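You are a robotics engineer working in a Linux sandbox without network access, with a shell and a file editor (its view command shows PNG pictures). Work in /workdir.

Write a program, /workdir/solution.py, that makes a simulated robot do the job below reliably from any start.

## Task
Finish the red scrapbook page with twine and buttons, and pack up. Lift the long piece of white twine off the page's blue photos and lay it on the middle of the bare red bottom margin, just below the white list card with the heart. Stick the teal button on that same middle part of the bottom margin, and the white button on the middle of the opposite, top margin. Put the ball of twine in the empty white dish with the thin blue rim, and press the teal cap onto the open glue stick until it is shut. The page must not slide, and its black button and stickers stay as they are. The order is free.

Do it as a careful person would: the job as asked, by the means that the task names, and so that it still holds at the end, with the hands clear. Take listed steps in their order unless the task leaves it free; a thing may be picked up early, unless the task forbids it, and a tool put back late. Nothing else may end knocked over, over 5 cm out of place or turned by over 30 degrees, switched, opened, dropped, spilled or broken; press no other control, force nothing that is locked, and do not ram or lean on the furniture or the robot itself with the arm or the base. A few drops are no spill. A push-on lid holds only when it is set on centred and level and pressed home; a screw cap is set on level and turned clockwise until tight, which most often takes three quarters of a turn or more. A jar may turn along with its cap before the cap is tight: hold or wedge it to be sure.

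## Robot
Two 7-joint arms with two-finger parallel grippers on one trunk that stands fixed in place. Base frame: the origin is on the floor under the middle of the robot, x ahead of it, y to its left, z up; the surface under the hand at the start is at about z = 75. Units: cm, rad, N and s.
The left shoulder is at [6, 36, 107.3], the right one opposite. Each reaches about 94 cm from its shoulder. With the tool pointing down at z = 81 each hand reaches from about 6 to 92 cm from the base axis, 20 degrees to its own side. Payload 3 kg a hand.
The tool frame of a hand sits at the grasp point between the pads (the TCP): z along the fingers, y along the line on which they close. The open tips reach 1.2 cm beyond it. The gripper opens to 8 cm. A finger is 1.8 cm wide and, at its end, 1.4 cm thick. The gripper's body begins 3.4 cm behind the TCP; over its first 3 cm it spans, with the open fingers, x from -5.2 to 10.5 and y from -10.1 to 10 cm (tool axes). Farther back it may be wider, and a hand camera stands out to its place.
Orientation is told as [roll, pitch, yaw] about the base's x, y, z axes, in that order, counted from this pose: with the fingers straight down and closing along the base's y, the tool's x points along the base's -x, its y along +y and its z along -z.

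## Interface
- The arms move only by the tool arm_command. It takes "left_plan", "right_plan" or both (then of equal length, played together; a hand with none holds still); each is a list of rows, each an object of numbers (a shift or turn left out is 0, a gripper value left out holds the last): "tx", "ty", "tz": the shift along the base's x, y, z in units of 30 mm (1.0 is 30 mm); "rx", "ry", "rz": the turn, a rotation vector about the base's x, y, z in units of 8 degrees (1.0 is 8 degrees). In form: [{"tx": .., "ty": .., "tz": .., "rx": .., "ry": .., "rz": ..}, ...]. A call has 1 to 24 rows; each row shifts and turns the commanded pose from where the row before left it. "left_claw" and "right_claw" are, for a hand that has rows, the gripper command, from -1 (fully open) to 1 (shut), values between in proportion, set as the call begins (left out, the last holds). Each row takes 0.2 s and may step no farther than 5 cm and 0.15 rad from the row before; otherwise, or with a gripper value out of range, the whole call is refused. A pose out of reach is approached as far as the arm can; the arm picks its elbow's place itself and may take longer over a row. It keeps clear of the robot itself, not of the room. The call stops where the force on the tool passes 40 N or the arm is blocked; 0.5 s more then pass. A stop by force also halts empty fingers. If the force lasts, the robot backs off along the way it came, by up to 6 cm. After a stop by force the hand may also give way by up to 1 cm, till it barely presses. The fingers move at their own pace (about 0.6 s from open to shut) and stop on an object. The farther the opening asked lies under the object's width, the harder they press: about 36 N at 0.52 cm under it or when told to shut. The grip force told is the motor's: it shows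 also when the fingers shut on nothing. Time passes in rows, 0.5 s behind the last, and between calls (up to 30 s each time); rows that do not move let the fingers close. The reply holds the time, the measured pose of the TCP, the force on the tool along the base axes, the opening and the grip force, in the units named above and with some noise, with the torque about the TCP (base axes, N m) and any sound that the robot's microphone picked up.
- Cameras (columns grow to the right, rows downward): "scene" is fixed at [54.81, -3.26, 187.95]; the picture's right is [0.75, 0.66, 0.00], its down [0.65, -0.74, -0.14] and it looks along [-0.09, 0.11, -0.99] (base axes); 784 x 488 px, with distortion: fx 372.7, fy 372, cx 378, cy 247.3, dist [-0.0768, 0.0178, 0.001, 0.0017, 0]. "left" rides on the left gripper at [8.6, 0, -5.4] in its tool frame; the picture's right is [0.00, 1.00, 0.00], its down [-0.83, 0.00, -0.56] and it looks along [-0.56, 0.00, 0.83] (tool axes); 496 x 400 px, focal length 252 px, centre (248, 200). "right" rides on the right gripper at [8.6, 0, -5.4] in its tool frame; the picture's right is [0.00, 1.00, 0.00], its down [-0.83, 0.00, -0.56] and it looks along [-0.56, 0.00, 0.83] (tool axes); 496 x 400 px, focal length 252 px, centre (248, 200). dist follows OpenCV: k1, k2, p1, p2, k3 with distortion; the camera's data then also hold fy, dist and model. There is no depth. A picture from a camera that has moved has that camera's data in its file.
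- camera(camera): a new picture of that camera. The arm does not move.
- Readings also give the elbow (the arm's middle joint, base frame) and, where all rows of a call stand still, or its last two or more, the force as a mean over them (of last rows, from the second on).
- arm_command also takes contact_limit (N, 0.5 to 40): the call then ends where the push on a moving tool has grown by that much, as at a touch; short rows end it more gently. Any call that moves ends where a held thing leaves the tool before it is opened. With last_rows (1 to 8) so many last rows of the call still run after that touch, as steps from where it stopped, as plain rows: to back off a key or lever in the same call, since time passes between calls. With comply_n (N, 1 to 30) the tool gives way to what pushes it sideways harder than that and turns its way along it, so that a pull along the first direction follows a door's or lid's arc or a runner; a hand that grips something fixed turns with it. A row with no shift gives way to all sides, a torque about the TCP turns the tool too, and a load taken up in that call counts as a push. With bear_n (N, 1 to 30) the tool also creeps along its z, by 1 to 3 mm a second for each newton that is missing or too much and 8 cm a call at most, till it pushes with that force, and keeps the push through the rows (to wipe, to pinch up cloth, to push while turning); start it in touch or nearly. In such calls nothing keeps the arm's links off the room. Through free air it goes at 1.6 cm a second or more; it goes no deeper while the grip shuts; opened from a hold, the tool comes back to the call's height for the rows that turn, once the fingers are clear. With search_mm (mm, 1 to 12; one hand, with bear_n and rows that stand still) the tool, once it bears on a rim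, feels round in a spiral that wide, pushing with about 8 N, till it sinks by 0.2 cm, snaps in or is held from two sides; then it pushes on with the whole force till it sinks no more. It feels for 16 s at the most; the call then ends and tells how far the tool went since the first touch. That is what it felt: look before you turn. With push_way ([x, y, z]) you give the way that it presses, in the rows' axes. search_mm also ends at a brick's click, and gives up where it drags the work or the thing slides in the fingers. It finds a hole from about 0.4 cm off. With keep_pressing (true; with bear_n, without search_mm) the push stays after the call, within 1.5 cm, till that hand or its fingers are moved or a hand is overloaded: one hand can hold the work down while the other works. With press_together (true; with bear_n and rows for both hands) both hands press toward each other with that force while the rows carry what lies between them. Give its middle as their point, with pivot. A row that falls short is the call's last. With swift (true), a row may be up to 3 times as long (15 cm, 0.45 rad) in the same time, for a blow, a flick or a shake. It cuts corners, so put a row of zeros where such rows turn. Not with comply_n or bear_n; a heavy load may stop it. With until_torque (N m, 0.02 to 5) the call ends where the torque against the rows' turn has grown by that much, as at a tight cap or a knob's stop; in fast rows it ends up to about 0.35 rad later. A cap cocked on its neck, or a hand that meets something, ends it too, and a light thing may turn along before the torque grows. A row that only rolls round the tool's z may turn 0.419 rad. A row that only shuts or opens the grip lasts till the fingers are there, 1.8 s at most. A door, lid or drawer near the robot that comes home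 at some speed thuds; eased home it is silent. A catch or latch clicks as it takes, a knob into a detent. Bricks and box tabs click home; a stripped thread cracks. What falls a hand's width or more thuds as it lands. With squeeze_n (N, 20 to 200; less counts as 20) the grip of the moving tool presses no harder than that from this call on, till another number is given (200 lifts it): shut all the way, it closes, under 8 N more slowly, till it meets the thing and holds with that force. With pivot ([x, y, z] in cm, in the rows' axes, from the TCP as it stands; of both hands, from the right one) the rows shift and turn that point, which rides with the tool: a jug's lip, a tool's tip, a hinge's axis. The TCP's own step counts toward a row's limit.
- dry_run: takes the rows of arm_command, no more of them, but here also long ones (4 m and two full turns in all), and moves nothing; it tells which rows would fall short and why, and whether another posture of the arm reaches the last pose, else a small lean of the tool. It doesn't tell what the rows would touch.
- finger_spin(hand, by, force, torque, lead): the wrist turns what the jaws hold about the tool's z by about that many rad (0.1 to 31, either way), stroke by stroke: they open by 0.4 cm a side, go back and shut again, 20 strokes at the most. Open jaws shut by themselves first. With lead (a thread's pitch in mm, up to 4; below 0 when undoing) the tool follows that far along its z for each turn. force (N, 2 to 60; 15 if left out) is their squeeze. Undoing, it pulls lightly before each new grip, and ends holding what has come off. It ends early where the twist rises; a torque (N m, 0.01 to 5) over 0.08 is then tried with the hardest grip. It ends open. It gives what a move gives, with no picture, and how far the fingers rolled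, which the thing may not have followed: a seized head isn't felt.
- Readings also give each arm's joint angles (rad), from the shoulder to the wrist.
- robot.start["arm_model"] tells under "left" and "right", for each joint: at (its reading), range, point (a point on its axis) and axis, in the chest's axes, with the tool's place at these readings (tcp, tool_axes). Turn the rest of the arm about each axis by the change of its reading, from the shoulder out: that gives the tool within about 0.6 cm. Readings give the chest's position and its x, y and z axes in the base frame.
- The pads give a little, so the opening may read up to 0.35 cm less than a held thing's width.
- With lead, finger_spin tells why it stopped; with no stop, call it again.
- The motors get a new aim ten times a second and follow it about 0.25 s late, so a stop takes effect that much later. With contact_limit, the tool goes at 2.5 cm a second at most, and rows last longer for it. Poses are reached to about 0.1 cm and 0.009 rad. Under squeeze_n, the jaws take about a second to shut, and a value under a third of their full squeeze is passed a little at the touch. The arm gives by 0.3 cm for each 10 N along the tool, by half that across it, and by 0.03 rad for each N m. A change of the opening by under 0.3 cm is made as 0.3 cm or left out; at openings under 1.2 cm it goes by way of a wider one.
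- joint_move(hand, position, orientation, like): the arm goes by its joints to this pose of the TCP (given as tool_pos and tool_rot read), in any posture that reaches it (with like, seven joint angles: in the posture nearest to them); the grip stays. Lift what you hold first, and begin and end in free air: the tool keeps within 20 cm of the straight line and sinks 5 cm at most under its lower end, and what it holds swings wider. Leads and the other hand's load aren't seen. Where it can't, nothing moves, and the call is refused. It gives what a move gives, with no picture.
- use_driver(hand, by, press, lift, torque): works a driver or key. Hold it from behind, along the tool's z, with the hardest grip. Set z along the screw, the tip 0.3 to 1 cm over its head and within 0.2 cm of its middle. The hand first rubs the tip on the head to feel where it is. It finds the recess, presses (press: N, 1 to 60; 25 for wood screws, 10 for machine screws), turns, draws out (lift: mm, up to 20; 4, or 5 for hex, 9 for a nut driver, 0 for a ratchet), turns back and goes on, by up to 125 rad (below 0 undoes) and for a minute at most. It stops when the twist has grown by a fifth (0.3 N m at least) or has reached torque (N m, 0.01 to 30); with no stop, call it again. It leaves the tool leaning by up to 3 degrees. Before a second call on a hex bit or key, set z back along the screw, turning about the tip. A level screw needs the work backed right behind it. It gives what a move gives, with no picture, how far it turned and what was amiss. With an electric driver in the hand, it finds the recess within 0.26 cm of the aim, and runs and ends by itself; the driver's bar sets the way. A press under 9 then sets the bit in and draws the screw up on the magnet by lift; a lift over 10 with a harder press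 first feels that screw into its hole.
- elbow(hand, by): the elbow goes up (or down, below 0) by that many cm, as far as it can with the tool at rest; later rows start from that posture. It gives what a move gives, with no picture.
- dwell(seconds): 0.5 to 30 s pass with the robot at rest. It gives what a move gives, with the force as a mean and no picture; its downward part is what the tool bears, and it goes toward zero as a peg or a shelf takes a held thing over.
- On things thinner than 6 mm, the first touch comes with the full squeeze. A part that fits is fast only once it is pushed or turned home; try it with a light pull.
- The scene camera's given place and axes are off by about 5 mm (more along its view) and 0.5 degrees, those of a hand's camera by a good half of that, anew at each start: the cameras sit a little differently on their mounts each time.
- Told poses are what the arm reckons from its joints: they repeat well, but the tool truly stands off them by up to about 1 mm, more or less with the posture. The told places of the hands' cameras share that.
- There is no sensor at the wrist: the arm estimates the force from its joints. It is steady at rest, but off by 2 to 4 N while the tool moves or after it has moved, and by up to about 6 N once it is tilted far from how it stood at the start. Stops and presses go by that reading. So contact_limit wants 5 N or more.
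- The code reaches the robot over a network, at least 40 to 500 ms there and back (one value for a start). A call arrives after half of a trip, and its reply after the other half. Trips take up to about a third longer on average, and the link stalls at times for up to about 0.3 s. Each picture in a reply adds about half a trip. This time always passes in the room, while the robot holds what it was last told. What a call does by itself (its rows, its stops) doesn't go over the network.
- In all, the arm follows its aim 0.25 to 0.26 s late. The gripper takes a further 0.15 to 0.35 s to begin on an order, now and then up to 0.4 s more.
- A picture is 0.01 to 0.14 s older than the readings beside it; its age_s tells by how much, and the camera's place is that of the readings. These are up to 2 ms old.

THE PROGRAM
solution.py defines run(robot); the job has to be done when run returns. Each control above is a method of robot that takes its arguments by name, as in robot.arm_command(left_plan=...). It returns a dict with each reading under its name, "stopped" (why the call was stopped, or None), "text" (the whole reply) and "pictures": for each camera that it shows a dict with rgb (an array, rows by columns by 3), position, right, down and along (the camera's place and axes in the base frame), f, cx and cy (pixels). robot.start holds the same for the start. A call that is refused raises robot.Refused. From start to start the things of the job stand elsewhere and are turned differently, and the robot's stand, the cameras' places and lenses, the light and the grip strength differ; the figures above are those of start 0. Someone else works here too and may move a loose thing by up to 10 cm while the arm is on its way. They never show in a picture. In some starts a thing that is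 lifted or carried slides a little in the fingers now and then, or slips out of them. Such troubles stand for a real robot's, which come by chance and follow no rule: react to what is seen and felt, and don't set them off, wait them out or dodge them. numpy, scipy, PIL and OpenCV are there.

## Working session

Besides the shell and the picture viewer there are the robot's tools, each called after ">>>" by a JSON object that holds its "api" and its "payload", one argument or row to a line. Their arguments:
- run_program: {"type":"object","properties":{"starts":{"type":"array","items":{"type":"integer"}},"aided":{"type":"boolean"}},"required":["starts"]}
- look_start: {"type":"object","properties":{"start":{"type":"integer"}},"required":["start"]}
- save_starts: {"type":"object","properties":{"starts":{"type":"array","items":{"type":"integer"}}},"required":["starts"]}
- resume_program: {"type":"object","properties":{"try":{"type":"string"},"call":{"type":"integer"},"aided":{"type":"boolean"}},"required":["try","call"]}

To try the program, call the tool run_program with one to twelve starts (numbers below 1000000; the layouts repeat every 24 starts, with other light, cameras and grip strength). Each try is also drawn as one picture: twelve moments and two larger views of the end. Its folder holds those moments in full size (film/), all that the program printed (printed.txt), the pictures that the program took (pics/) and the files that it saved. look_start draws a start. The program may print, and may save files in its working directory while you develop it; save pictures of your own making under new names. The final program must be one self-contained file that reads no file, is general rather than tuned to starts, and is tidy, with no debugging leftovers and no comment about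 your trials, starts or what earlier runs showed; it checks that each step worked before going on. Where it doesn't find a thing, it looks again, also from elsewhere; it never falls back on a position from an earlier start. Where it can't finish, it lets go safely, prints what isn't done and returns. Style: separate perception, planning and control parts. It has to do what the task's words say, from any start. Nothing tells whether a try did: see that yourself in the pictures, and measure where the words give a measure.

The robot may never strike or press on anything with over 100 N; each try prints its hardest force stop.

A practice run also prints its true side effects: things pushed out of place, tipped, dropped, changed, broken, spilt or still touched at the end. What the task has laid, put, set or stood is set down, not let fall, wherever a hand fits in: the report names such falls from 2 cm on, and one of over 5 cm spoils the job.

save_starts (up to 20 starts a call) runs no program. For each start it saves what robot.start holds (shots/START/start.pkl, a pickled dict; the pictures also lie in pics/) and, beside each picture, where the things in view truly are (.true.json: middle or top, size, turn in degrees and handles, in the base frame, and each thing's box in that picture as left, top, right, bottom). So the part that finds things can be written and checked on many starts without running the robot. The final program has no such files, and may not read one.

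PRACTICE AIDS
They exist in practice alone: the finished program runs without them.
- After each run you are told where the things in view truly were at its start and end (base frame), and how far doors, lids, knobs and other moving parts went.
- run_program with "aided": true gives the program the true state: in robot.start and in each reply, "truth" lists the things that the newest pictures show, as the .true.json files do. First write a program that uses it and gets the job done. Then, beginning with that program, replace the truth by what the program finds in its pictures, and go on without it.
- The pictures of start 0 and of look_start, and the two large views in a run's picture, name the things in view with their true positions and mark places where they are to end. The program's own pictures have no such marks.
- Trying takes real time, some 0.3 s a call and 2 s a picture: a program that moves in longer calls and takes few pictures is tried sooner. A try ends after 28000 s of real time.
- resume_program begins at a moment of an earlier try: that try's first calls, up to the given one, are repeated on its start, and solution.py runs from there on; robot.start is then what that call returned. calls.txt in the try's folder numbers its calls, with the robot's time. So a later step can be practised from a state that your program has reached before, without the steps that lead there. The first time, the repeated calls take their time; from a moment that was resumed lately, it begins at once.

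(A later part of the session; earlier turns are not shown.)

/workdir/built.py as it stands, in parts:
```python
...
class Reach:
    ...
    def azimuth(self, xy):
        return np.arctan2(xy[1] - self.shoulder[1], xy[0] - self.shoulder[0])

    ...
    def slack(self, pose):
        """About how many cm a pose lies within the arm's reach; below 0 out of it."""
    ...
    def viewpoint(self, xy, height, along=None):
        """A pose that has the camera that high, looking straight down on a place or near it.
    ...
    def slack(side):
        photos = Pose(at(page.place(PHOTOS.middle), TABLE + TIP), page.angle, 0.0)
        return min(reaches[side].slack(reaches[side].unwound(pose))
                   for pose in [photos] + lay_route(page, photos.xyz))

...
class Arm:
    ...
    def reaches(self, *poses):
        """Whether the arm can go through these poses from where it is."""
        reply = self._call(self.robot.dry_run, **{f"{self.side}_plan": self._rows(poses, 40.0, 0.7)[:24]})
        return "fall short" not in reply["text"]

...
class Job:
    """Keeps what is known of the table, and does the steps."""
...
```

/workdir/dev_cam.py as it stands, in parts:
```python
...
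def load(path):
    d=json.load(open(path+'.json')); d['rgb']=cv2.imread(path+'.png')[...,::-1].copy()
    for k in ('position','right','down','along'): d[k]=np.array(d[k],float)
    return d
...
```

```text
truly, at the end (base frame, cm): long piece of twine middle [56.3, 2.6, 75.1]; page bottom margin top [56.7, 0.5, 75.0], turned -95.0 degrees; self-adhesive button middle [82.5, -5.4, 75.3], turned 120.0 degrees; page top margin top [82.4, -5.3, 75.0], turned -95.0 degrees; self-adhesive button middle [57.5, 0.5, 75.3], turned 102.0 degrees; ball of twine middle [44.3, 28.6, 79.1], turned -74.0 degrees; bead dish middle [44.1, 28.7, 76.2], turned -49.0 degrees; glue stick middle [31.1, -25.3, 79.1], turned 23.0 degrees; glue stick cap middle [42.0, -29.0, 76.7], turned -90.0 degrees; card strip middle [58.0, -61.5, 75.0], turned -93.0 degrees; paper label middle [56.9, 35.8, 75.2], its own corners [[56.9, 37.2, 75.2], [56.4, 34.5, 75.2], [56.9, 34.3, 75.2], [57.4, 37.1, 75.2]], 100% lying open; starry paper card middle [58.8, 37.6, 75.1], its own corners [[56.7, 41.1, 75.1], [56.2, 33.6, 75.1], [61.0, 34.1, 75.2], [61.2, 41.6, 75.2]], 100% lying open; white tape roll middle [59.4, 36.8, 75.7], turned -90.0 degrees; black paper offcut middle [56.6, 33.6, 75.0], its own corners [[52.5, 34.3, 75.0], [55.8, 30.1, 75.0], [60.4, 32.5, 75.0], [57.6, 37.7, 75.0]], 100% lying open; small paper flag middle [57.4, 34.3, 75.2], its own corners [[57.0, 34.1, 75.2], [57.0, 33.9, 75.2], [57.8, 33.6, 75.2], [57.7, 35.7, 75.2]], 100% lying open; paper ticket middle [59.5, 36.9, 75.2], its own corners [[57.6, 37.7, 75.2], [59.5, 34.7, 75.2], [61.4, 36.0, 75.3], [59.4, 39.0, 75.2]], 100% lying open
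To shut the glue stick: the stick does not show from close by.
To shut the glue stick: the stick does not show from close by.
To shut the glue stick: the stick does not show from close by.
To shut the glue stick: the stick does not show from close by.
To shut the glue stick: the stick does not show from close by.
To shut the glue stick: the stick does not show from close by.
To shut the glue stick: the stick does not show from close by.
To shut the glue stick: the stick does not show from close by.
Not done: shut the glue stick.

start 93: the program ran to its end; ended at 728 s after 441 calls; force stops 0; side effects: none; picture: runs/020_start93/film.png
truly, at the start (base frame, cm): long piece of twine middle [67.8, -8.1, 75.5]; page bottom margin top [56.8, 0.4, 75.0], turned -95.0 degrees; self-adhesive button middle [33.5, -14.8, 75.3], turned 159.0 degrees; page top margin top [82.5, -5.4, 75.0], turned -95.0 degrees; self-adhesive button middle [28.5, 6.1, 75.3], turned -30.0 degrees; ball of twine middle [30.1, 29.4, 78.3], turned -130.0 degrees; bead dish middle [34.6, 45.5, 76.2], turned -32.0 degrees; glue stick middle [29.1, -24.9, 79.1], turned 170.0 degrees; self-adhesive button middle [67.0, -33.5, 75.3], turned -90.0 degrees; ticket booth sticker middle [68.3, -13.1, 75.6], turned -90.0 degrees; self-adhesive button middle [67.5, -38.5, 75.3], turned -65.0 degrees; glue stick cap middle [42.0, -29.0, 76.7], turned -90.0 degrees; scrapbook page middle [69.6, -2.0, 75.2], turned -95.0 degrees; card middle [76.0, -38.0, 75.0], turned -86.0 degrees; film strip paper middle [59.3, 28.9, 75.0], its own corners [[56.6, 29.8, 75.0], [57.7, 26.6, 75.0], [62.0, 28.1, 75.0], [61.0, 31.3, 75.0]], 100% lying open; self-adhesive button middle [62.1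, 2.5, 75.4], turned -70.0 degrees
truly, at the end (base frame, cm): long piece of twine middle [56.0, 1.6, 75.2]; page bottom margin top [56.9, 0.4, 75.0], turned -95.0 degrees; self-adhesive button middle [82.6, -5.4, 75.3], turned -36.0 degrees; page top margin top [82.6, -5.4, 75.0], turned -95.0 degrees; self-adhesive button middle [57.1, 0.6, 75.3], turned -101.0 degrees; ball of twine middle [34.6, 45.6, 79.1], turned -96.0 degrees; bead dish middle [34.6, 45.5, 76.2], turned -32.0 degrees; glue stick middle [29.1, -24.9, 79.1], turned 170.0 degrees; glue stick cap middle [42.0, -29.0, 76.7], turned -90.0 degrees; card strip middle [58.0, -61.5, 75.0], turned -93.0 degrees; paper label middle [56.9, 35.8, 75.2], its own corners [[56.9, 37.2, 75.2], [56.4, 34.5, 75.2], [56.9, 34.3, 75.2], [57.4, 37.1, 75.2]], 100% lying open; starry paper card middle [58.8, 37.6, 75.1], its own corners [[56.7, 41.1, 75.1], [56.3, 33.6, 75.1], [61.0, 34.1, 75.2], [61.2, 41.6, 75.2]], 100% lying open; white tape roll middle [59.5, 36.8, 75.7], turned -90.0 degrees; black paper offcut middle [56.6, 33.6, 75.0], its own corners [[52.5, 34.2, 75.0], [55.8, 30.1, 75.0], [60.4, 32.5, 75.0], [57.6, 37.7, 75.0]], 100% lying open; paper ticket middle [59.5, 36.9, 75.2], its own corners [[57.6, 37.7, 75.2], [59.5, 34.7, 75.2], [61.4, 36.0, 75.3], [59.4, 39.0, 75.2]], 100% lying open; seat ticket middle [59.2, 36.1, 75.2], its own corners [[58.0, 38.3, 75.2], [58.6, 33.6, 75.2], [60.2, 33.9, 75.2], [60.1, 38.6, 75.2]], 100% lying open
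truly, parts that move: press crank turns from 0 (shut) to 360 (open) degrees: 0 at the start, 0 to 0 on the way, 0 at the end
To shut the glue stick: the stick does not show from close by.
To shut the glue stick: the stick does not show from close by.
To shut the glue stick: the stick does not show from close by.
To shut the glue stick: the stick does not show from close by.
To lay the twine: the fingers do not get at the twine.
To lay the twine: the fingers do not get at the twine.
To lay the twine: the fingers do not get at the twine.
To shut the glue stick: the stick does not show from close by.
To shut the glue stick: the stick does not show from close by.
To shut the glue stick: the stick does not show from close by.
To shut the glue stick: the stick does not show from close by.
Not done: lay the twine; shut the glue stick.
```

```bash
cd /workdir
for s in 75 77 85; do python dev_log.py 020_$s 0 999 'Q|.' | grep -B7 -A3 -m1 'withdraw.*back_off\|safely' >/dev/null; done; python dev_log.py 020_77 62 82 'Q|.' | cut -c1-150; python dev_log.py 020_80 0 999 'Q|zzz' | head -0;  python dev_log.py 020_83 0 999 'page_view.*travel|Qzz' | head -3| cut -c1-150
```

```text
62 pick_up/descend r15 {cl8.0} t116.7 p[41.97 -24.03 78.] F[0. -0.3 -1.] w4.6 q[0.1 -0.1 0.6]
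63 pick_up/grip r1 {sq25, 1.0} t118.3 p[41.96 -24.03 78.] F[-0.1 -0.3 -1.] w2.43 q[0.1 -0.1 0.6]
64 pick_up/carry r16 t122.1 p[41.95 -24.08 87.42] F[0.5 -0.7 -2.1] w2.43 q[0.2 -0. 0.8]
65 pick_up/carry r8 t124.3 p[33.82 -16.76 87.42] F[0.9 -0.9 -0.8] w2.43 q[0.3 0. 0.8]
66 line_up_cap/look cam r cap[33.8,-16.7,86.2]
 find_held_cap (array([-0.02, 0.02, -3.02]), array([ 33.83, -16.78, 87.45]))
 find stick [ 33.62 -16.88] 0.86
67 line_up_cap/travel r3 t125.6 p[33.47 -16.88 86.81] F[-0.3 -0.1 -0.8] w2.43 q[0.3 0. 0.8]
68 line_up_cap/look cam r cap[33.5,-16.9,85.5]
 find_held_cap (array([ 0.05, 0.03, -3.08]), array([ 33.5 , -16.92, 86.83]))
 find stick [ 33.67 -16.87] 0.94
69 line_up_cap/travel r3 t126.9 p[33.64 -16.88 86.87] F[0.1 -1. 0.6] w2.43 q[0.3 0. 0.8]
70 line_up_cap/look cam r cap[33.6,-16.8,85.6]
 find_held_cap (array([ 0.02, 0.03, -3.06]), array([ 33.63, -16.89, 86.88]))
 find stick [ 33.62 -16.86] 0.90
71 shut_stick/lower_to_touch r24 {cl5.0} t132.5 p[33.65 -16.86 85.16] F[0.3 0.4 0.] w2.43 q[0.3 -0. 0.7]
72 shut_stick/lower_to_touch r21 {cl5.0} t136.3 p[33.67 -16.77 84.32] F[-0.3 0.1 0.7] w2.43 q[0.3 -0. 0.7] TOUCH16
73 shut_stick/press r8 {'bear_n': 15.0} t138.5 p[33.8 -16.76 84.2] F[-2.4 0. 16.9] w2.43 q[0.3 -0. 0.7] HEARD snap
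74 shut_stick/back_off r4 t139.8 p[33.66 -16.89 84.27] F[0.8 0.4 -0.5] w2.43 q[0.3 -0. 0.7]
75 let_go/grip r1 {sq200, -0.15} t141.0 p[33.68 -16.89 84.38] F[0.2 0.1 0.2] w4.63 q[0.3 -0. 0.7]
76 shut_stick/let_go r10 t143.6 p[33.67 -16.87 89.29] F[-0.9 0. -0.7] w4.63 q[0.3 0.1 0.9]
77 look_down_on/travel r7 t145.6 p[41.26 -7.01 89.75] F[0.1 -0.4 -1.6] w4.63 q[0.4 -0.1 1.4]
78 look_down_on/grip r1 {sq200, -1.0} t146.8 p[41.26 -7.02 89.76] F[0.2 -0.5 -1.6] w8.0 q[0.4 -0.1 1.4]
79 look_down_on/look cam r stick[33.6,-16.8,79.1] cap[33.6,-16.8,83.0]
 find_upright [ 33.6 -16.8] 0.94.
80 look_down_on/travel r17 t150.9 p[62.21 4.35 105.76] F[0.5 2.1 -1.5] w8.0 q[0.5 -0.9 1.2]
81 look_down_on/look cam r 
 find_page [69.71 2.7 ] -5.65
82 look_down_on/travel r24 t154.4 p[61.8 3.6 98.87] F[0.3 1.2 -0.7] w8.0 q[0.2 -0.5 2.1]
98 look_down_on/travel r24 t182.8 p[62.41 -5.98 83.59] F[0.2 -2.1 -0.3] w7.95 q[0.2 0.2 1.4]
99 look_down_on/travel r1 t183.7 p[62.43 -5.98 83.62] F[0.2 -2. -0.5] w7.95 q[0.2 0.2 1.4]
101 look_down_on/travel r11 t186.6 p[72.05 -18.63 83.71] F[-0.2 -0.3 0.5] w7.95 q[0.1 0.4 1.3]
```

```bash
cd /workdir && grep -E '^(80|82|83|84|85|86) ' runs/020_start77/log.txt | cut -c1-330; cat > /tmp/vp.py <<'E'
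import sys; sys.path.insert(0,'/workdir')
from built import *
import pickle
np.set_printoptions(precision=2,suppress=True)
class X: pass
r=X(); r.start=pickle.load(open('shots/5/start.pkl','rb')); J=Job(r); rc=J.reaches['right']
a=rc.viewpoint(np.array([68,0.]),40); b=rc.viewpoint(np.array([56.8,5.3]),18,-0.09); print(a,rc.slack(a),b,rc.slack(b),rc.azimuth(b.xyz))
print(r.start['arm_model']['right']['range'])
E
python /tmp/vp.py; cat runs/020_start77/calls.txt | sed -n 80,84p | cut -c1-200
```

```text
80 lay_twine/locate_page/look_down_on/travel arm r17  t150.9 p[ 62.21   4.35 105.76] F[ 0.5  2.1 -1.5] w8.0 g0.1 q[ 0.5 -0.9  1.2]
82 lay_twine/locate_page/page_view/look_down_on/travel arm r24  t154.4 p[61.8   3.6  98.87] F[ 0.3  1.2 -0.7] w8.0 g0.0 q[ 0.2 -0.5  2.1]
83 lay_twine/locate_page/page_view/look_down_on/travel arm r3  t155.7 p[61.8   3.58 95.77] F[-0.2 -0.6 -1.8] w8.0 g0.0 q[ 0.2 -0.4  1.9]
84 withdraw/grip arm r1 {'squeeze_n': 200, 'right_claw': -1.0} t156.4 p[61.81  3.59 95.78] F[-0.2 -0.7 -1.9] w8.0 g0.1 q[ 0.2 -0.4  1.9]
85 withdraw/back_off arm r4  t157.8 p[61.82  3.6  96.77] F[-0.3  0.8 -1.6] w8.0 g0.0 q[ 0.2 -0.4  2. ]
86 rest/go_to_rest/travel arm r20  t162.4 p[ 37.95 -50.01 108.32] F[ 1.3 -0.5  0. ] w8.0 g0.1 q[-0.2 -0.1  1.1]
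Pose(xyz=array([ 62.22,   4.41, 105.72]), yaw=np.float64(2.489441196474011), tilt=0.6) 7.1156100038111605 Pose(xyz=array([61.65,  2.68, 83.72]), yaw=np.float64(-0.4956028558019643), tilt=0.6) 4.721094157094157 0.6072827521813721
[[-2.86234, 2.86234], [-1.72788, 1.72788], [-2.86234, 2.86234], [0.10472, 3.03687], [-2.86234, 2.86234], [-0.57596, 3.12414], [-3.64774, 2.07694]]
80 150.9 s arm_command
81 151.0 s camera
82 154.4 s arm_command
83 155.7 s arm_command
84 156.4 s arm_command
```

```bash
cd /workdir && wc -l src/* && cat src/0_head* src/1_see*
```

```text
   78 src/0_head.py
  398 src/1_see.py
  158 src/2_page.py
  374 src/3_plan.py
  138 src/4_control.py
  488 src/5_job.py
 1634 total
"""Finish the scrapbook page with twine and buttons, and pack up.

The file has four parts: perception (pictures to places), planning (places to hand poses),
control (poses to arm commands) and the job, which uses the three step by step.
Lengths are in cm, angles in rad, and all places are in the robot's base frame.
"""
import itertools
from collections import namedtuple
from functools import partial

import cv2
import numpy as np
from scipy.optimize import least_squares
from scipy.spatial.transform import Rotation

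TABLE = 75.0            # height of the table top
TIP = 1.2               # the fingertips reach this far beyond the TCP
OPEN = 8.0              # widest opening of a gripper
UP = np.array([0.0, 0.0, 1.0])

Size = namedtuple("Size", "radius height")
SIZES = {
    "ball": Size(3.6, 6.6),
    "dish": Size(5.5, 2.4),
    "stick": Size(1.2, 8.2),
    "cap": Size(1.22, 3.5),
    "teal button": Size(1.15, 0.55),
    "white button": Size(1.5, 0.55),
}
CAP_SEAT = 6.2          # height of the stick's collar, on which the shut cap sits
CAP_BEVEL = 0.06        # the rounded edge of the cap's top
DISH_FLOOR = TABLE + 0.8
PAGE_TOP = TABLE + 0.05
TWINE_LENGTH = 22.0
TRACE_STEP = 0.2        # between the points of the twine's line

# Parts of the page, in its own axes (toward its top, toward its left) from its middle.
Patch = namedtuple("Patch", "middle half")
PAGE_HALF = 15.25
LIST_CARD = Patch(np.array([-4.5, 2.3]), np.array([4.5, 3.5]))
PHOTOS = Patch(np.array([-0.5, -7.5]), np.array([9.5, 3.5]))
BOTTOM_MARGIN = Patch(np.array([-12.95, 1.3]), np.array([2.2, 5.5]))
TOP_MARGIN = Patch(np.array([13.15, -2.25]), np.array([1.6, 6.0]))
PHOTO_MAT = Patch(np.array([-0.9, -8.8]), np.array([10.3, 6.45]))       # stands out of the page
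KEEP_OFF = [Patch(np.array([-0.05, -11.2]), np.array([2.1, 2.7])),      # the ticket sticker
            Patch(np.array([-7.8, 4.0]), np.array([1.3, 1.3])),         # the black button
            Patch(np.array([-5.4, 5.6]), np.array([2.3, 4.9]))]         # the short piece of twine


def at(xy, height):
    """The point, or points, at that height over xy."""
    xy = np.asarray(xy, float)[..., :2]
    return np.concatenate([xy, np.full(xy.shape[:-1] + (1,), height)], axis=-1)


def heading(angle):
    """The level unit vector, or vectors, of that angle."""
    return np.stack([np.cos(angle), np.sin(angle)], axis=-1)


def distance(a, b):
    return np.linalg.norm(np.asarray(a, float) - np.asarray(b, float), axis=-1)


def wrapped(angle):
    return (angle + np.pi) % (2 * np.pi) - np.pi


def compass(count):
    """So many level unit vectors, evenly spread."""
    return heading(np.arange(count) * 2 * np.pi / count)


def tool_axes(rotation):
    """The tool's x, y and z (columns) for an orientation as the robot counts it."""
    return rotation.as_matrix() @ np.diag([-1.0, 1.0, -1.0])


# ======================================================================================
# Perception: cameras
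# ======================================================================================

class HandCamera:
    """What is known of a hand's camera: its seat on the hand and its colour cast."""

    SEAT = np.array([8.6, 0.0, -5.36])
    SEAT_AXES = np.array([[0.0, 1.0, 0.0], [-0.8268, 0.0, -0.5625], [-0.5625, 0.0, 0.8268]])
    # Points of a pad (tool axes, y from its inner face) that make its outline in a picture.
    PAD_INSIDE, PAD_TIP, PAD_HEEL = (-0.17, -0.14, 1.03), (0.6, 0.6, 1.21), (-0.96, 0.6, -0.45)

    def __init__(self, offset):
        self.offset = offset        # of the told place from where the arm's readings put it
        self.slip = np.zeros(3)     # true seat less told seat, in the camera's axes
        self.white = np.full(3, 160.0, np.float32)

    def calibrate(self, pictures):
        """Takes white from the table and the true seat from where the open pads show."""
        stack = np.array([p["rgb"] for p in pictures], np.float32)
        pixels = stack[:, :240:3, ::3].reshape(-1, 3)
        brightest = pixels.max(axis=1)
        table = (np.ptp(pixels, axis=1) < 0.3 * brightest) & (brightest > 50) & (brightest < 245)
        if table.any():
            self.white = np.median(pixels[table], axis=0)
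        backlit = stack.mean(axis=-1).max(axis=0)

        def outline(slip):
            self.slip = slip
            view = View(pictures[0], self, OPEN)
            marks = []
            for sign in (-1, 1):
                local = [(x, sign * (y + OPEN / 2), z)
                         for x, y, z in (self.PAD_INSIDE, self.PAD_TIP, self.PAD_HEEL)]
                inside, tip, heel = view.project(view.from_tool(local))
                marks += [inside[0], tip[1], heel[1]]
            return np.array(marks)

        told = outline(np.zeros(3))
        seen = np.r_[self._pad_edges(backlit, *told[:3], 1), self._pad_edges(backlit, *told[3:], -1)]
        fit = least_squares(lambda slip: np.r_[(outline(slip) - seen) / 0.5, slip / 0.3],
                            np.zeros(3), loss="soft_l1")
        trusted = np.abs(fit.fun[:6]).max() < 6
        self.slip = fit.x if trusted else np.zeros(3)
        return trusted

    @staticmethod
    def _pad_edges(grey, inside, tip, heel, inward):
        """The innermost column and the first and last row of a dark pad near those given."""
        zoom = 4
        left, top = int(inside - 20 * inward) - 45, int(tip) - 28
        window = cv2.resize(grey[top:int(heel) + 28, left:left + 90], None, fx=zoom, fy=zoom,
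                            interpolation=cv2.INTER_CUBIC)
        dark = (window < np.percentile(window, (10, 75)).mean()).astype(np.uint8)
        _, labels, stats, _ = cv2.connectedComponentsWithStats(
            cv2.morphologyEx(dark, cv2.MORPH_OPEN, np.ones((9, 9))))
        if len(stats) < 2:
            return np.zeros(3)
        pad = labels == 1 + stats[1:, cv2.CC_STAT_AREA].argmax()
        columns = np.flatnonzero(pad.any(axis=0))
        edge = columns[-1] if inward > 0 else columns[0]
        strip = np.take(pad, edge - inward * np.arange(14 * zoom, 19 * zoom), axis=1, mode="clip")
        first = np.median(strip.argmax(axis=0))
        last = len(pad) - np.median(strip[::-1].argmax(axis=0))
        return np.array([edge + (inward > 0), first, last]) / zoom + (left, top, top) - 0.5


class View:
    """A picture of a hand's camera, with the geometry to measure in it."""

    def __init__(self, picture, camera, opening):
        told = np.array(picture["position"], float) - camera.offset
        self.axes = np.array([picture[name] for name in ("right", "down", "along")], float)
        self.origin = told + camera.slip @ self.axes
        self.focal = picture["f"]
        self.centre = np.array([picture["cx"], picture["cy"]]) - 0.5
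        self.tool = self.axes.T @ camera.SEAT_AXES
        self.tcp = told - self.tool @ camera.SEAT
        self.colour = np.asarray(picture["rgb"], np.float32) / camera.white
        self.clear = np.ones(self.colour.shape[:2], np.uint8)      # 0 where fingers hide the room
        for sign in (-1, 1):
            pad = list(itertools.product((-1.0, 1.0), (-0.05, 1.55), (-0.6, 1.3)))
            root = list(itertools.product((-1.3, 1.3), (0.0, 3.0), (-3.4,)))
            self.hide(self.from_tool((np.array(pad + root) + (0, opening / 2, 0)) * (1, sign, 1)))

    def from_tool(self, points):
        return self.tcp + np.asarray(points, float) @ self.tool.T

    def project(self, points):
        local = (np.asarray(points, float) - self.origin) @ self.axes.T
        return self.focal * local[..., :2] / np.maximum(local[..., 2:], 0.5) + self.centre

    def on_plane(self, pixel, height):
        """Where the ray through a pixel meets the level plane at that height."""
        ray = np.append((np.asarray(pixel) - self.centre) / self.focal, 1.0) @ self.axes
        return (self.origin + ray * (height - self.origin[2]) / min(ray[2], -0.05))[:2]

    def scale_at(self, point):
        """Pixels to the cm at a point."""
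        return self.focal / max((point - self.origin) @ self.axes[2], 0.5)

    def frames(self, points):
        """Whether all these points lie within the picture."""
        pixels = self.project(points)
        return bool(((pixels > 3) & (pixels < np.array(self.clear.shape[::-1]) - 4)).all())

    def hide(self, points):
        """Marks what lies behind the convex body with these corners as unseen."""
        hull = cv2.convexHull(np.round(self.project(points)).astype(np.int32))
        cv2.fillConvexPoly(self.clear, hull, 0)
        cv2.polylines(self.clear, [hull], True, 0, 3)


class Chart:
    """What a view shows of a level plane, redrawn to scale from straight above."""

    def __init__(self, view, middle, half, height, scale, axes=np.eye(2)):
        self.middle, self.scale, self.axes = np.asarray(middle, float), scale, axes
        self.mid_cell = np.round(np.broadcast_to(half, 2) * scale).astype(int)
        cells = np.moveaxis(np.indices(2 * self.mid_cell + 1), 0, -1)
        self.places = self.place(cells)
        pixels = np.clip(view.project(at(self.places, height)), -9, 9999).astype(np.float32)
        self.colour = cv2.remap(view.colour, pixels, None, cv2.INTER_LINEAR,
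                                borderMode=cv2.BORDER_REPLICATE)
        self.seen = cv2.remap(view.clear, pixels, None, cv2.INTER_NEAREST).astype(np.float32)
        self.light = np.log(np.maximum(self.colour.mean(axis=-1), 0) + 0.03)

    def place(self, cell):
        return self.middle + (np.asarray(cell) - self.mid_cell) / self.scale @ self.axes

    def cell(self, xy):
        return (np.asarray(xy) - self.middle) @ self.axes.T * self.scale + self.mid_cell

    def blur(self, image, sigma):
        return cv2.GaussianBlur(image, (0, 0), sigma * self.scale)

    def shifted(self, image, offset):
        """In each cell, the image's value that far (in the chart's axes) from the cell."""
        matrix = np.float32([[1, 0, -offset[1] * self.scale], [0, 1, -offset[0] * self.scale]])
        return cv2.warpAffine(image, matrix, image.shape[::-1])

    def ring_mean(self, image, inner, outer):
        """In each cell, the mean over what is seen of the ring round it."""
        reach = int(np.ceil(outer * self.scale))
        radius = np.hypot(*np.ogrid[-reach:reach + 1, -reach:reach + 1]) / self.scale
        ring = ((radius >= inner) & (radius <= outer)).astype(np.float32)
        total, count = (cv2.filter2D(part, -1, ring / ring.sum(), borderType=cv2.BORDER_CONSTANT)
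                        for part in (image.astype(np.float32) * self.seen, self.seen))
        return total / np.maximum(count, 0.05)

    def rim(self, image, bright, dark, step, least_seen, worst=-1):
        """In each cell, how much of the way round it the image falls by `step` between two radii."""
        image = self.blur(image, 0.05)
        votes = count = 0
        for way in compass(32):
            seen = self.shifted(self.seen, way * bright) * self.shifted(self.seen, way * dark)
            fall = self.shifted(image, way * bright) - self.shifted(image, way * dark)
            votes, count = votes + seen * np.clip(fall / step, worst, 1), count + seen
        return votes / np.maximum(count, 32 * least_seen)

    def centre_of(self, image, cell, reach):
        """The middle, finer than a cell, of the image's peak within reach of a cell."""
        near = distance(self.places, self.place(cell)) <= reach
        weight = np.maximum(image[near] - 0.5 * (image[near].max() + np.median(image[near])), 1e-9)
        return weight @ self.places[near] / weight.sum()

    def peaks(self, score, least, apart=2.0, most=4):
        """The cells of the highest separate peaks, with their scores."""
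        score = score.copy()
        for _ in range(most):
            cell = np.unravel_index(score.argmax(), score.shape)
            if score[cell] < least:
                return
            yield cell, float(score[cell])
            score[distance(self.places, self.place(cell)) < apart] = 0


def ramp(value, none, full):
    """0 at `none`, 1 at `full` and beyond."""
    return np.clip((value - none) / (full - none), 0, 1)


def saturation(colour):
    return np.ptp(colour, axis=-1) / (colour.max(axis=-1) + 0.05)


def tealness(colour):
    """About 0 on grey and blue, 0.4 and more on teal, whatever the light."""
    red, green, blue = np.moveaxis(colour, -1, 0)
    return (np.minimum(green, blue) - red - np.abs(green - blue)) / (green + 0.08)


def redness(colour):
    red, green, blue = np.moveaxis(colour, -1, 0)
    return (red - np.maximum(green, blue) - np.abs(green - blue)) / (red + 0.08)


# ======================================================================================
# Perception: the loose things
# ======================================================================================

Sighting = namedtuple("Sighting", "xy score")


def find_ball(view, near, reach, foot=TABLE):
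    """The ball shows the dark hole in its tan core, amid pale and finely wound twine."""
    chart = Chart(view, near, reach + 3.0, foot + SIZES["ball"].height - 0.1, 10)
    tan = (chart.colour[..., 0] - chart.colour[..., 2]) / (chart.colour[..., 0] + 0.05)
    depth = chart.ring_mean(chart.light, 0.9, 1.3) - chart.ring_mean(chart.light, 0.0, 0.45)
    grain = chart.ring_mean(np.abs(chart.light - chart.blur(chart.light, 0.3)), 2.0, 2.8)
    score = (chart.rim(chart.light, 0.95, 0.35, 0.4, least_seen=0.9)
             * ramp(depth, 0.4, 0.7)
             * ramp(chart.ring_mean(tan, 0.9, 1.3) - chart.ring_mean(tan, 2.0, 2.8), 0.01, 0.06)
             * ramp(chart.ring_mean(saturation(chart.colour), 1.0, 2.8), 0.22, 0.14)
             * ramp(grain, 0.01, 0.03))
    edge = chart.ring_mean(chart.light, 0.66, 0.9) - chart.ring_mean(chart.light, 0.42, 0.66)
    return [Sighting(chart.centre_of(edge, cell, 0.6), value) for cell, value in chart.peaks(score, 0.6)]


def find_dish(view, near, reach, least_seen=0.85, empty=True):
    """The dish shows a thin dark rim; while it is empty, round a plain white inside."""
    radius, height = SIZES["dish"]
    chart = Chart(view, near, reach + radius + 0.5, TABLE + height, 8)
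    inward = chart.rim(chart.light, radius - 0.4, radius - 0.08, 0.1, least_seen, worst=0)
    outward = chart.rim(chart.light, radius + 0.25, radius - 0.08, 0.1, least_seen, worst=0)
    if empty:
        grain = np.abs(chart.light - chart.blur(chart.light, 0.4))
        score = ((inward + 0.3 * outward)
                 * ramp(chart.ring_mean(saturation(chart.colour), 0.0, radius - 0.5), 0.25, 0.15)
                 * ramp(chart.ring_mean(grain, 0.0, radius - 0.8), 0.07, 0.04)
                 * ramp(chart.ring_mean(chart.light, 0.0, radius - 0.5), -1.2, -0.8))
    else:
        score = 0.6 * (inward + outward)
    return [Sighting(chart.centre_of(score, cell, 0.6), min(value, 1.0))
            for cell, value in chart.peaks(score, 0.65)]


def button_holes(chart):
    """In each cell, how well four dark holes in a plain face match, from 0 to 1."""
    reach = int(0.8 * chart.scale)
    places = np.moveaxis(np.mgrid[-reach:reach + 1, -reach:reach + 1], 0, -1) / chart.scale
    face = (np.linalg.norm(places, axis=-1) <= 0.8).astype(np.float32)
    light = chart.light - chart.blur(chart.light, 0.6)
    mean = cv2.filter2D(light, -1, face / face.sum())
    spread = np.sqrt(np.maximum(cv2.filter2D(light ** 2, -1, face / face.sum()) - mean ** 2, 0))
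    best = np.zeros_like(light)
    for turn in np.arange(6) * np.pi / 12:
        holes = 0.36 * heading(turn + np.arange(4) * np.pi / 2)
        model = -sum(np.exp(-0.5 * (distance(places, hole) / 0.13) ** 2) for hole in holes)
        model = (model - model[face > 0].mean()) * face
        model /= np.sqrt((model ** 2).sum() * face.sum())
        best = np.maximum(best, cv2.filter2D(light, -1, model.astype(np.float32)))
    return best / np.hypot(spread, 0.008) * cv2.erode(chart.seen, np.ones((reach, reach)))


def find_button(name, view, near, reach, foot=TABLE):
    """A button shows four holes in a round face of its colour."""
    radius, height = SIZES[name]
    chart = Chart(view, near, reach + 2.5, foot + height - 0.05, 12)
    holes = button_holes(chart)
    if name == "teal button":
        teal = tealness(chart.colour)
        face = (chart.rim(teal, radius - 0.35, radius + 0.45, 0.1, least_seen=0.5)
                * ramp(chart.ring_mean(teal, 0.0, radius - 0.2), 0.1, 0.25))
    else:
        face = (chart.rim(chart.light, radius - 0.45, radius + 0.15, 0.05, least_seen=0.5)
                * ramp(chart.ring_mean(saturation(chart.colour), 0.0, radius - 0.3), 0.2, 0.12)
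                * ramp(chart.ring_mean(np.abs(chart.light - chart.blur(chart.light, 0.15)), 0.75, 0.95),
                       0.06, 0.03))
    score = ramp(holes, 0.2, 0.75) * face
    return [Sighting(chart.centre_of(holes, cell, 0.3), value) for cell, value in chart.peaks(score, 0.45)]


# Stacked cylinders (radius, from, to, whether teal), the farthest from a camera above first.
CAP_SHAPE = [(SIZES["cap"].radius, 0.0, SIZES["cap"].height, True)]
STICK_SHAPE = [(1.18, CAP_SEAT - 0.15, CAP_SEAT + 0.05, True), (0.92, CAP_SEAT, 7.5, True),
               (0.8, 7.5, SIZES["stick"].height, False)]
SHUT_STICK_SHAPE = [(SIZES["cap"].radius, CAP_SEAT - 0.15, CAP_SEAT + SIZES["cap"].height, True)]


def cylinder(foot, axis, radius, low, high):
    """Points on the two end rims of a cylinder."""
    across = np.linalg.svd(axis[None])[2][1:]
    rim = foot + radius * compass(32) @ across
    return np.vstack([rim + low * axis, rim + high * axis])


def fit_teal(view, shape, pose, guess):
    """Fits the outline of a teal thing. `pose` makes its foot and axis of the unknowns.

    Gives the unknowns and the overlap (0 to 1) of the seen and the drawn outline.
    """
    zoom, unknowns = 4, np.array(guess, float)
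    corners = view.project(np.vstack([cylinder(*pose(unknowns), *part[:3]) for part in shape]))
    scale = view.scale_at(pose(unknowns)[0] + shape[0][2] * pose(unknowns)[1])
    limit = np.array(view.clear.shape[::-1])
    low = np.clip(corners.min(axis=0) - 1.5 * scale, 0, limit).astype(int)
    high = np.clip(corners.max(axis=0) + 1.5 * scale, 0, limit).astype(int)
    if (high - low).min() < 8:
        return unknowns, 0.0
    window = np.s_[low[1]:high[1], low[0]:high[0]]
    clear, teal = view.clear[window], ramp(tealness(view.colour[window]), 0.07, 0.27)

    def drawn(values):
        canvas = np.zeros((high - low)[::-1] * zoom, np.uint8)
        for *part, is_teal in shape:
            points = (view.project(cylinder(*pose(values), *part)) - low + 0.5) * zoom - 0.5
            hull = cv2.convexHull(np.round(np.clip(points, -9999, 9999) * 16).astype(np.int32))
            cv2.fillConvexPoly(canvas, hull, 255 * is_teal, shift=4)
        return cv2.resize(canvas, tuple(high - low), interpolation=cv2.INTER_AREA) / np.float32(255)

    for softness in (0.4, 0.4, 0.2, 0.2, 0.1, 0.1, 0.05, 0.05):
        def soft(image):
            return cv2.GaussianBlur(image * clear, (0, 0), max(softness * scale, 0.8)).ravel()

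        slopes = np.stack([soft(drawn(unknowns + step) - drawn(unknowns - step)) / 0.1
                           for step in 0.05 * np.eye(len(unknowns))], axis=1)
        change = np.linalg.solve(slopes.T @ slopes + np.eye(len(unknowns)),
                                 slopes.T @ soft(teal - drawn(unknowns)))
        unknowns += np.clip(change, -0.5, 0.5)
    model = drawn(unknowns)
    around = clear * cv2.dilate(model, np.ones((2 * int(0.5 * scale) + 1,) * 2))
    union = max((np.maximum(model, teal) * around).sum(), 0.5 * model.sum(), 1.0)
    return unknowns, float((np.minimum(model, teal) * clear).sum() / union)


def teal_blobs(view, height, near, reach):
    """The places, at that height, of the teal blobs that may be a cap or a collar."""
    teal = (cv2.GaussianBlur(tealness(view.colour), (0, 0), 0.8) > 0.22).astype(np.uint8) * view.clear
    _, _, stats, middles = cv2.connectedComponentsWithStats(teal)
    for area, middle in zip(stats[1:, cv2.CC_STAT_AREA], middles[1:]):
        xy = view.on_plane(middle, height)
        if distance(xy, near) < reach + 1 and 0.4 < area / view.scale_at(at(xy, height)) ** 2 < 30:
            yield xy


def find_upright(shape, view, near, reach):
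    """An upright thing on the table with teal parts of that shape."""
    height = TABLE + (shape[0][1] + max(part[2] for part in shape if part[3])) / 2
    fits = [fit_teal(view, shape, lambda xy: (at(xy, TABLE), UP), guess)
            for guess in teal_blobs(view, height, near, reach)]
    return [Sighting(xy, overlap) for xy, overlap in fits
            if overlap > 0.55 and view.frames(cylinder(at(xy, TABLE), UP, *shape[0][:3]))]


def sample(image, pixels):
    return cv2.remap(image, pixels.astype(np.float32), None, cv2.INTER_LINEAR)


def find_held_cap(view, foot):
    """The foot of the upright cap in the fingers, which is expected at that point, or None.

    The cap gleams, but it is always poor in red, so that colour rises across its outline.
    """
    radius, height = SIZES["cap"]
    red = cv2.GaussianBlur(np.ascontiguousarray(view.colour[..., 0]), (0, 0), 0.7)
    rims = cylinder(foot, UP, radius, 0.0, height - CAP_BEVEL)
    pixels = view.project(rims)
    chords = np.vstack([np.roll(loop, 1, axis=0) - np.roll(loop, -1, axis=0) for loop in np.split(pixels, 2)])
    normals = chords[:, ::-1] * (1, -1) / np.linalg.norm(chords, axis=1, keepdims=True)
    normals *= np.sign((normals * (pixels - pixels.mean(axis=0))).sum(axis=1, keepdims=True))
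    outline = cv2.convexHull(pixels.astype(np.float32), returnPoints=False).ravel()
    outline = outline[sample(view.clear, (pixels + 3 * normals)[None, outline])[0] > 0]
    shift = np.zeros(3)
    for step in (0.06, 0.015):
        shifts = shift + step * np.mgrid[-10:11, -10:11, -10:11].reshape(3, -1).T
        edges = view.project(rims[outline] + shifts[:, None])
        rises = np.maximum(sample(red, edges + normals[outline]) - sample(red, edges - normals[outline]), 0)
        votes = rises / (rises + 0.15)
        best = (votes.mean(axis=1) - 0.1 * np.linalg.norm(shifts, axis=1)).argmax()
        shift = shifts[best]
    lower_rim = votes[best, outline < len(rims) // 2]
    return foot + shift if lower_rim.sum() > 4 else None


def find(name, view, near, reach, foot=TABLE):
    """All sightings of a loose thing within reach of a place, the best first."""
    if name == "ball":
        found = find_ball(view, near, reach, foot)
    elif name == "dish":
        found = find_dish(view, near, reach)
    elif name in ("cap", "stick"):
        found = find_upright(CAP_SHAPE if name == "cap" else STICK_SHAPE, view, near, reach)
    else:
        found = find_button(name, view, near, reach, foot)
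    return sorted((s for s in found if distance(s.xy, near) <= reach), key=lambda s: -s.score)


def most_agreed(sightings):
    """The place that the sightings of several views support best, or None."""
    if not sightings:
        return None
    places = np.array([s.xy for s in sightings])
    support = (distance(places[:, None], places[None]) < 1.5) * np.array([s.score for s in sightings]) ** 4
    best = support[support.sum(axis=1).argmax()]
    return best @ places / best.sum()
```

```bash
cd /workdir && cat src/2_page*
```

```text
# ======================================================================================
# Perception: the page and the twine
# ======================================================================================

class Page:
    """Where the page lies. Its own axes point to its top and to its left."""

    def __init__(self, middle, angle):
        self.middle, self.angle = np.asarray(middle, float), wrapped(angle)
        self.axes = heading(angle + np.array([0, np.pi / 2]))

    def place(self, local):
        return self.middle + np.asarray(local) @ self.axes

    def local(self, xy):
        return (np.asarray(xy)[..., :2] - self.middle) @ self.axes.T

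    def outside(self, patch, xy):
        """How far places lie outside a patch; below 0 inside it."""
        return (np.abs(self.local(xy) - patch.middle) - patch.half).max(axis=-1)

    def covers(self, xy):
        return np.abs(self.local(xy)).max(axis=-1) < PAGE_HALF


def find_page(view):
    """The middle of the largest red area, and the page if that area is all of it."""
    chart = Chart(view, view.origin[:2], 45, TABLE, 8)
    red = ((chart.blur(redness(chart.colour), 0.1) > 0.2) * chart.seen).astype(np.uint8)
    red = cv2.morphologyEx(red, cv2.MORPH_CLOSE, np.ones((5, 5)))
    _, labels, stats, _ = cv2.connectedComponentsWithStats(red)
    if len(stats) < 2 or stats[1:, cv2.CC_STAT_AREA].max() < 40 * chart.scale ** 2:
        return None, None
    cells = np.argwhere(labels == 1 + stats[1:, cv2.CC_STAT_AREA].argmax())
    middle, size, degrees = cv2.minAreaRect(cells.astype(np.float32))
    middle = chart.place(middle)
    if np.abs(np.array(size) / chart.scale - 2 * PAGE_HALF).max() > 0.9:
        return middle, None
    pale = (saturation(chart.colour) < 0.15) * chart.colour.min(axis=-1) * chart.seen
    ways = [Page(middle, np.radians(degrees) + quarter * np.pi / 2) for quarter in range(4)]
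    return middle, max(ways, key=lambda page: pale[page.outside(LIST_CARD, chart.places) < 0].mean())


def paleness(chart):
    """High on white, low on all that is dark or coloured."""
    return np.minimum(chart.colour.min(axis=-1), 1.5)


def ridges(chart, image, count=16):
    """For so many directions, how far a line as thin as twine stands out of the image."""
    reach = int(0.5 * chart.scale)
    places = np.moveaxis(np.mgrid[-reach:reach + 1, -reach:reach + 1], 0, -1) / chart.scale
    layers = []
    for along in heading(np.arange(count) * np.pi / count):
        across = np.array([-along[1], along[0]])
        stroke = np.exp(-0.5 * ((places @ along / 0.2) ** 2 + (places @ across / 0.04) ** 2))
        smooth = cv2.filter2D(image, -1, (stroke / stroke.sum()).astype(np.float32))
        sides = np.maximum(chart.shifted(smooth, 0.27 * across), chart.shifted(smooth, -0.27 * across))
        layers.append((smooth - sides) * chart.seen)
    return np.array(layers)


def follow_ridge(chart, evidence, known, angle, length):
    """Extends the line `known` (cells) from its last cell, for as long as that pays."""
    width = 150
    turns = np.array([0, -0.07, 0.07, -0.16, 0.16, -0.27, 0.27, -0.4, 0.4])
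    paths, angles, gains = known[None], np.array([angle]), np.zeros(1)
    best, best_gain = known, 0.0
    for _ in range(int(length / TRACE_STEP)):
        parent = np.repeat(np.arange(len(paths)), len(turns))
        turn = np.tile(turns, len(paths))
        angles = angles[parent] + turn
        tips = paths[parent, -1] + TRACE_STEP * chart.scale * heading(angles)
        rows, columns = np.clip(np.round(tips), 0, np.array(evidence.shape[1:]) - 1).astype(int).T
        layer = np.round(angles / np.pi * len(evidence)).astype(int) % len(evidence)
        value = np.where(distance(np.c_[rows, columns], tips) < 1, evidence[layer, rows, columns], -1)
        if paths.shape[1] > 5:
            retraced = distance(paths[parent, :-5], tips[:, None]).min(axis=1) < 0.22 * chart.scale
            value = np.where(retraced, np.minimum(value, 0), value)
        gains = gains[parent] + value - 0.25 - 2.0 * turn ** 2
        order = np.argsort(-gains)
        _, first = np.unique(np.c_[rows // 2, columns // 2, layer][order], axis=0, return_index=True)
        keep = order[np.sort(first)[:width]]
        paths = np.concatenate([paths[parent[keep]], tips[keep, None]], axis=1)
        angles, gains = angles[keep], gains[keep]
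        if gains[0] > best_gain:
            best, best_gain = paths[0], gains[0]
        elif gains[0] < best_gain - 4:
            break
    return best, best_gain


def trace_twine(chart, evidence, allowed):
    """The best line of at most the twine's length that starts in the allowed cells, or None."""
    strength = chart.blur(evidence.max(axis=0), 0.05) * allowed
    best, best_gain = None, 0.0
    for cell, _ in chart.peaks(strength, 0.4, apart=2.0, most=8):
        angle = evidence[(slice(None), *cell)].argmax() * np.pi / len(evidence)
        line, ahead = follow_ridge(chart, evidence, np.array([cell], float), angle, TWINE_LENGTH)
        rest = TWINE_LENGTH + 1.0 - TRACE_STEP * len(line)
        line, behind = follow_ridge(chart, evidence, line[::-1], angle + np.pi, rest)
        if ahead + behind > best_gain:
            best, best_gain = chart.place(line), ahead + behind
    return best if best_gain > 15 else None


def find_twine_on_photos(view, page):
    """The twine's line where it lies on the photos, whose straight borders are left out."""
    chart = Chart(view, page.place(PHOTOS.middle), PHOTOS.half + 4, TABLE + 0.5, 20, page.axes)
    pale = paleness(chart)
    straight = np.maximum(*(cv2.morphologyEx(cv2.dilate(pale, np.ones((3, 3))), cv2.MORPH_OPEN,
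                                             np.ones(shape)) for shape in ((1, 91), (201, 1))))
    layers = ridges(chart, pale - np.minimum(pale, straight))
    blue = chart.ring_mean(chart.colour[..., 2] > 2 * chart.colour[..., 0], 0.3, 0.6) > 0.7
    allowed = blue & (page.outside(PHOTOS, chart.places) < 0)
    if not allowed.any():
        return None
    contrast = max(np.percentile(layers.max(axis=0)[allowed], 99), 0.15)
    white = np.percentile(pale[allowed], 99)
    too_dark = ramp(pale, 0.65 * white, 0.35 * white)
    return trace_twine(chart, np.clip(layers / (0.7 * contrast), 0, 1) - 2 * too_dark, allowed)


def page_chart(view, page, patch):
    """A patch of the page with all that is near it."""
    return Chart(view, page.place(patch.middle), np.maximum(patch.half + 5, (9, 13)), TABLE + 0.2, 20,
                 page.axes)


def drift(chart, before, most=1.5):
    """How far the print in a chart lies from that in an earlier one, along the chart's axes."""
    reach = int(most * chart.scale)
    new, old = ((c.blur(c.light, 0.08) - c.blur(c.light, 0.5)) * cv2.erode(c.seen, np.ones((21, 21)))
                for c in (chart, before))
    match = cv2.matchTemplate(new, old[reach:-reach, reach:-reach], cv2.TM_CCORR)
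    match = cv2.resize(match, None, fx=5, fy=5, interpolation=cv2.INTER_CUBIC)
    return ((np.array(np.unravel_index(match.argmax(), match.shape)) - 2) / 5 - reach) / chart.scale


def find_laid_twine(chart, before):
    """The twine's line in a chart, told from the print by a chart of the same place without it."""
    offset = -drift(chart, before)
    pale, old = paleness(chart), chart.shifted(paleness(before), offset)
    seen = chart.seen * (chart.shifted(before.seen, offset) > 0.99)
    old = old * np.exp(chart.blur(cv2.medianBlur(
        np.uint8(np.clip(128 + 100 * np.log((pale + 0.05) / (old + 0.05)), 0, 255)), 31
    ).astype(np.float32) - 128, 0.3) / 100)
    change = (pale - old) * seen
    white = np.percentile(old[seen > 0], 90)
    room = chart.blur(np.maximum(white - old, 0), 0.05)
    lighter = ridges(chart, change) / (0.45 * room + 0.03 * white)
    roughened = chart.blur(np.abs(change - chart.blur(change, 0.15)), 0.07) / (0.025 * white)
    on_white = ramp(room, 0.3 * white, 0.15 * white)
    evidence = np.clip(lighter, 0, 1) * (1 - on_white) + np.clip(roughened - 0.4, 0, 0.8) * on_white
    missing = ramp(change / (room + 0.01), 0.3, 0.1) * (1 - on_white) * seen
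    return trace_twine(chart, evidence - 1.5 * missing, 1 - on_white)
```

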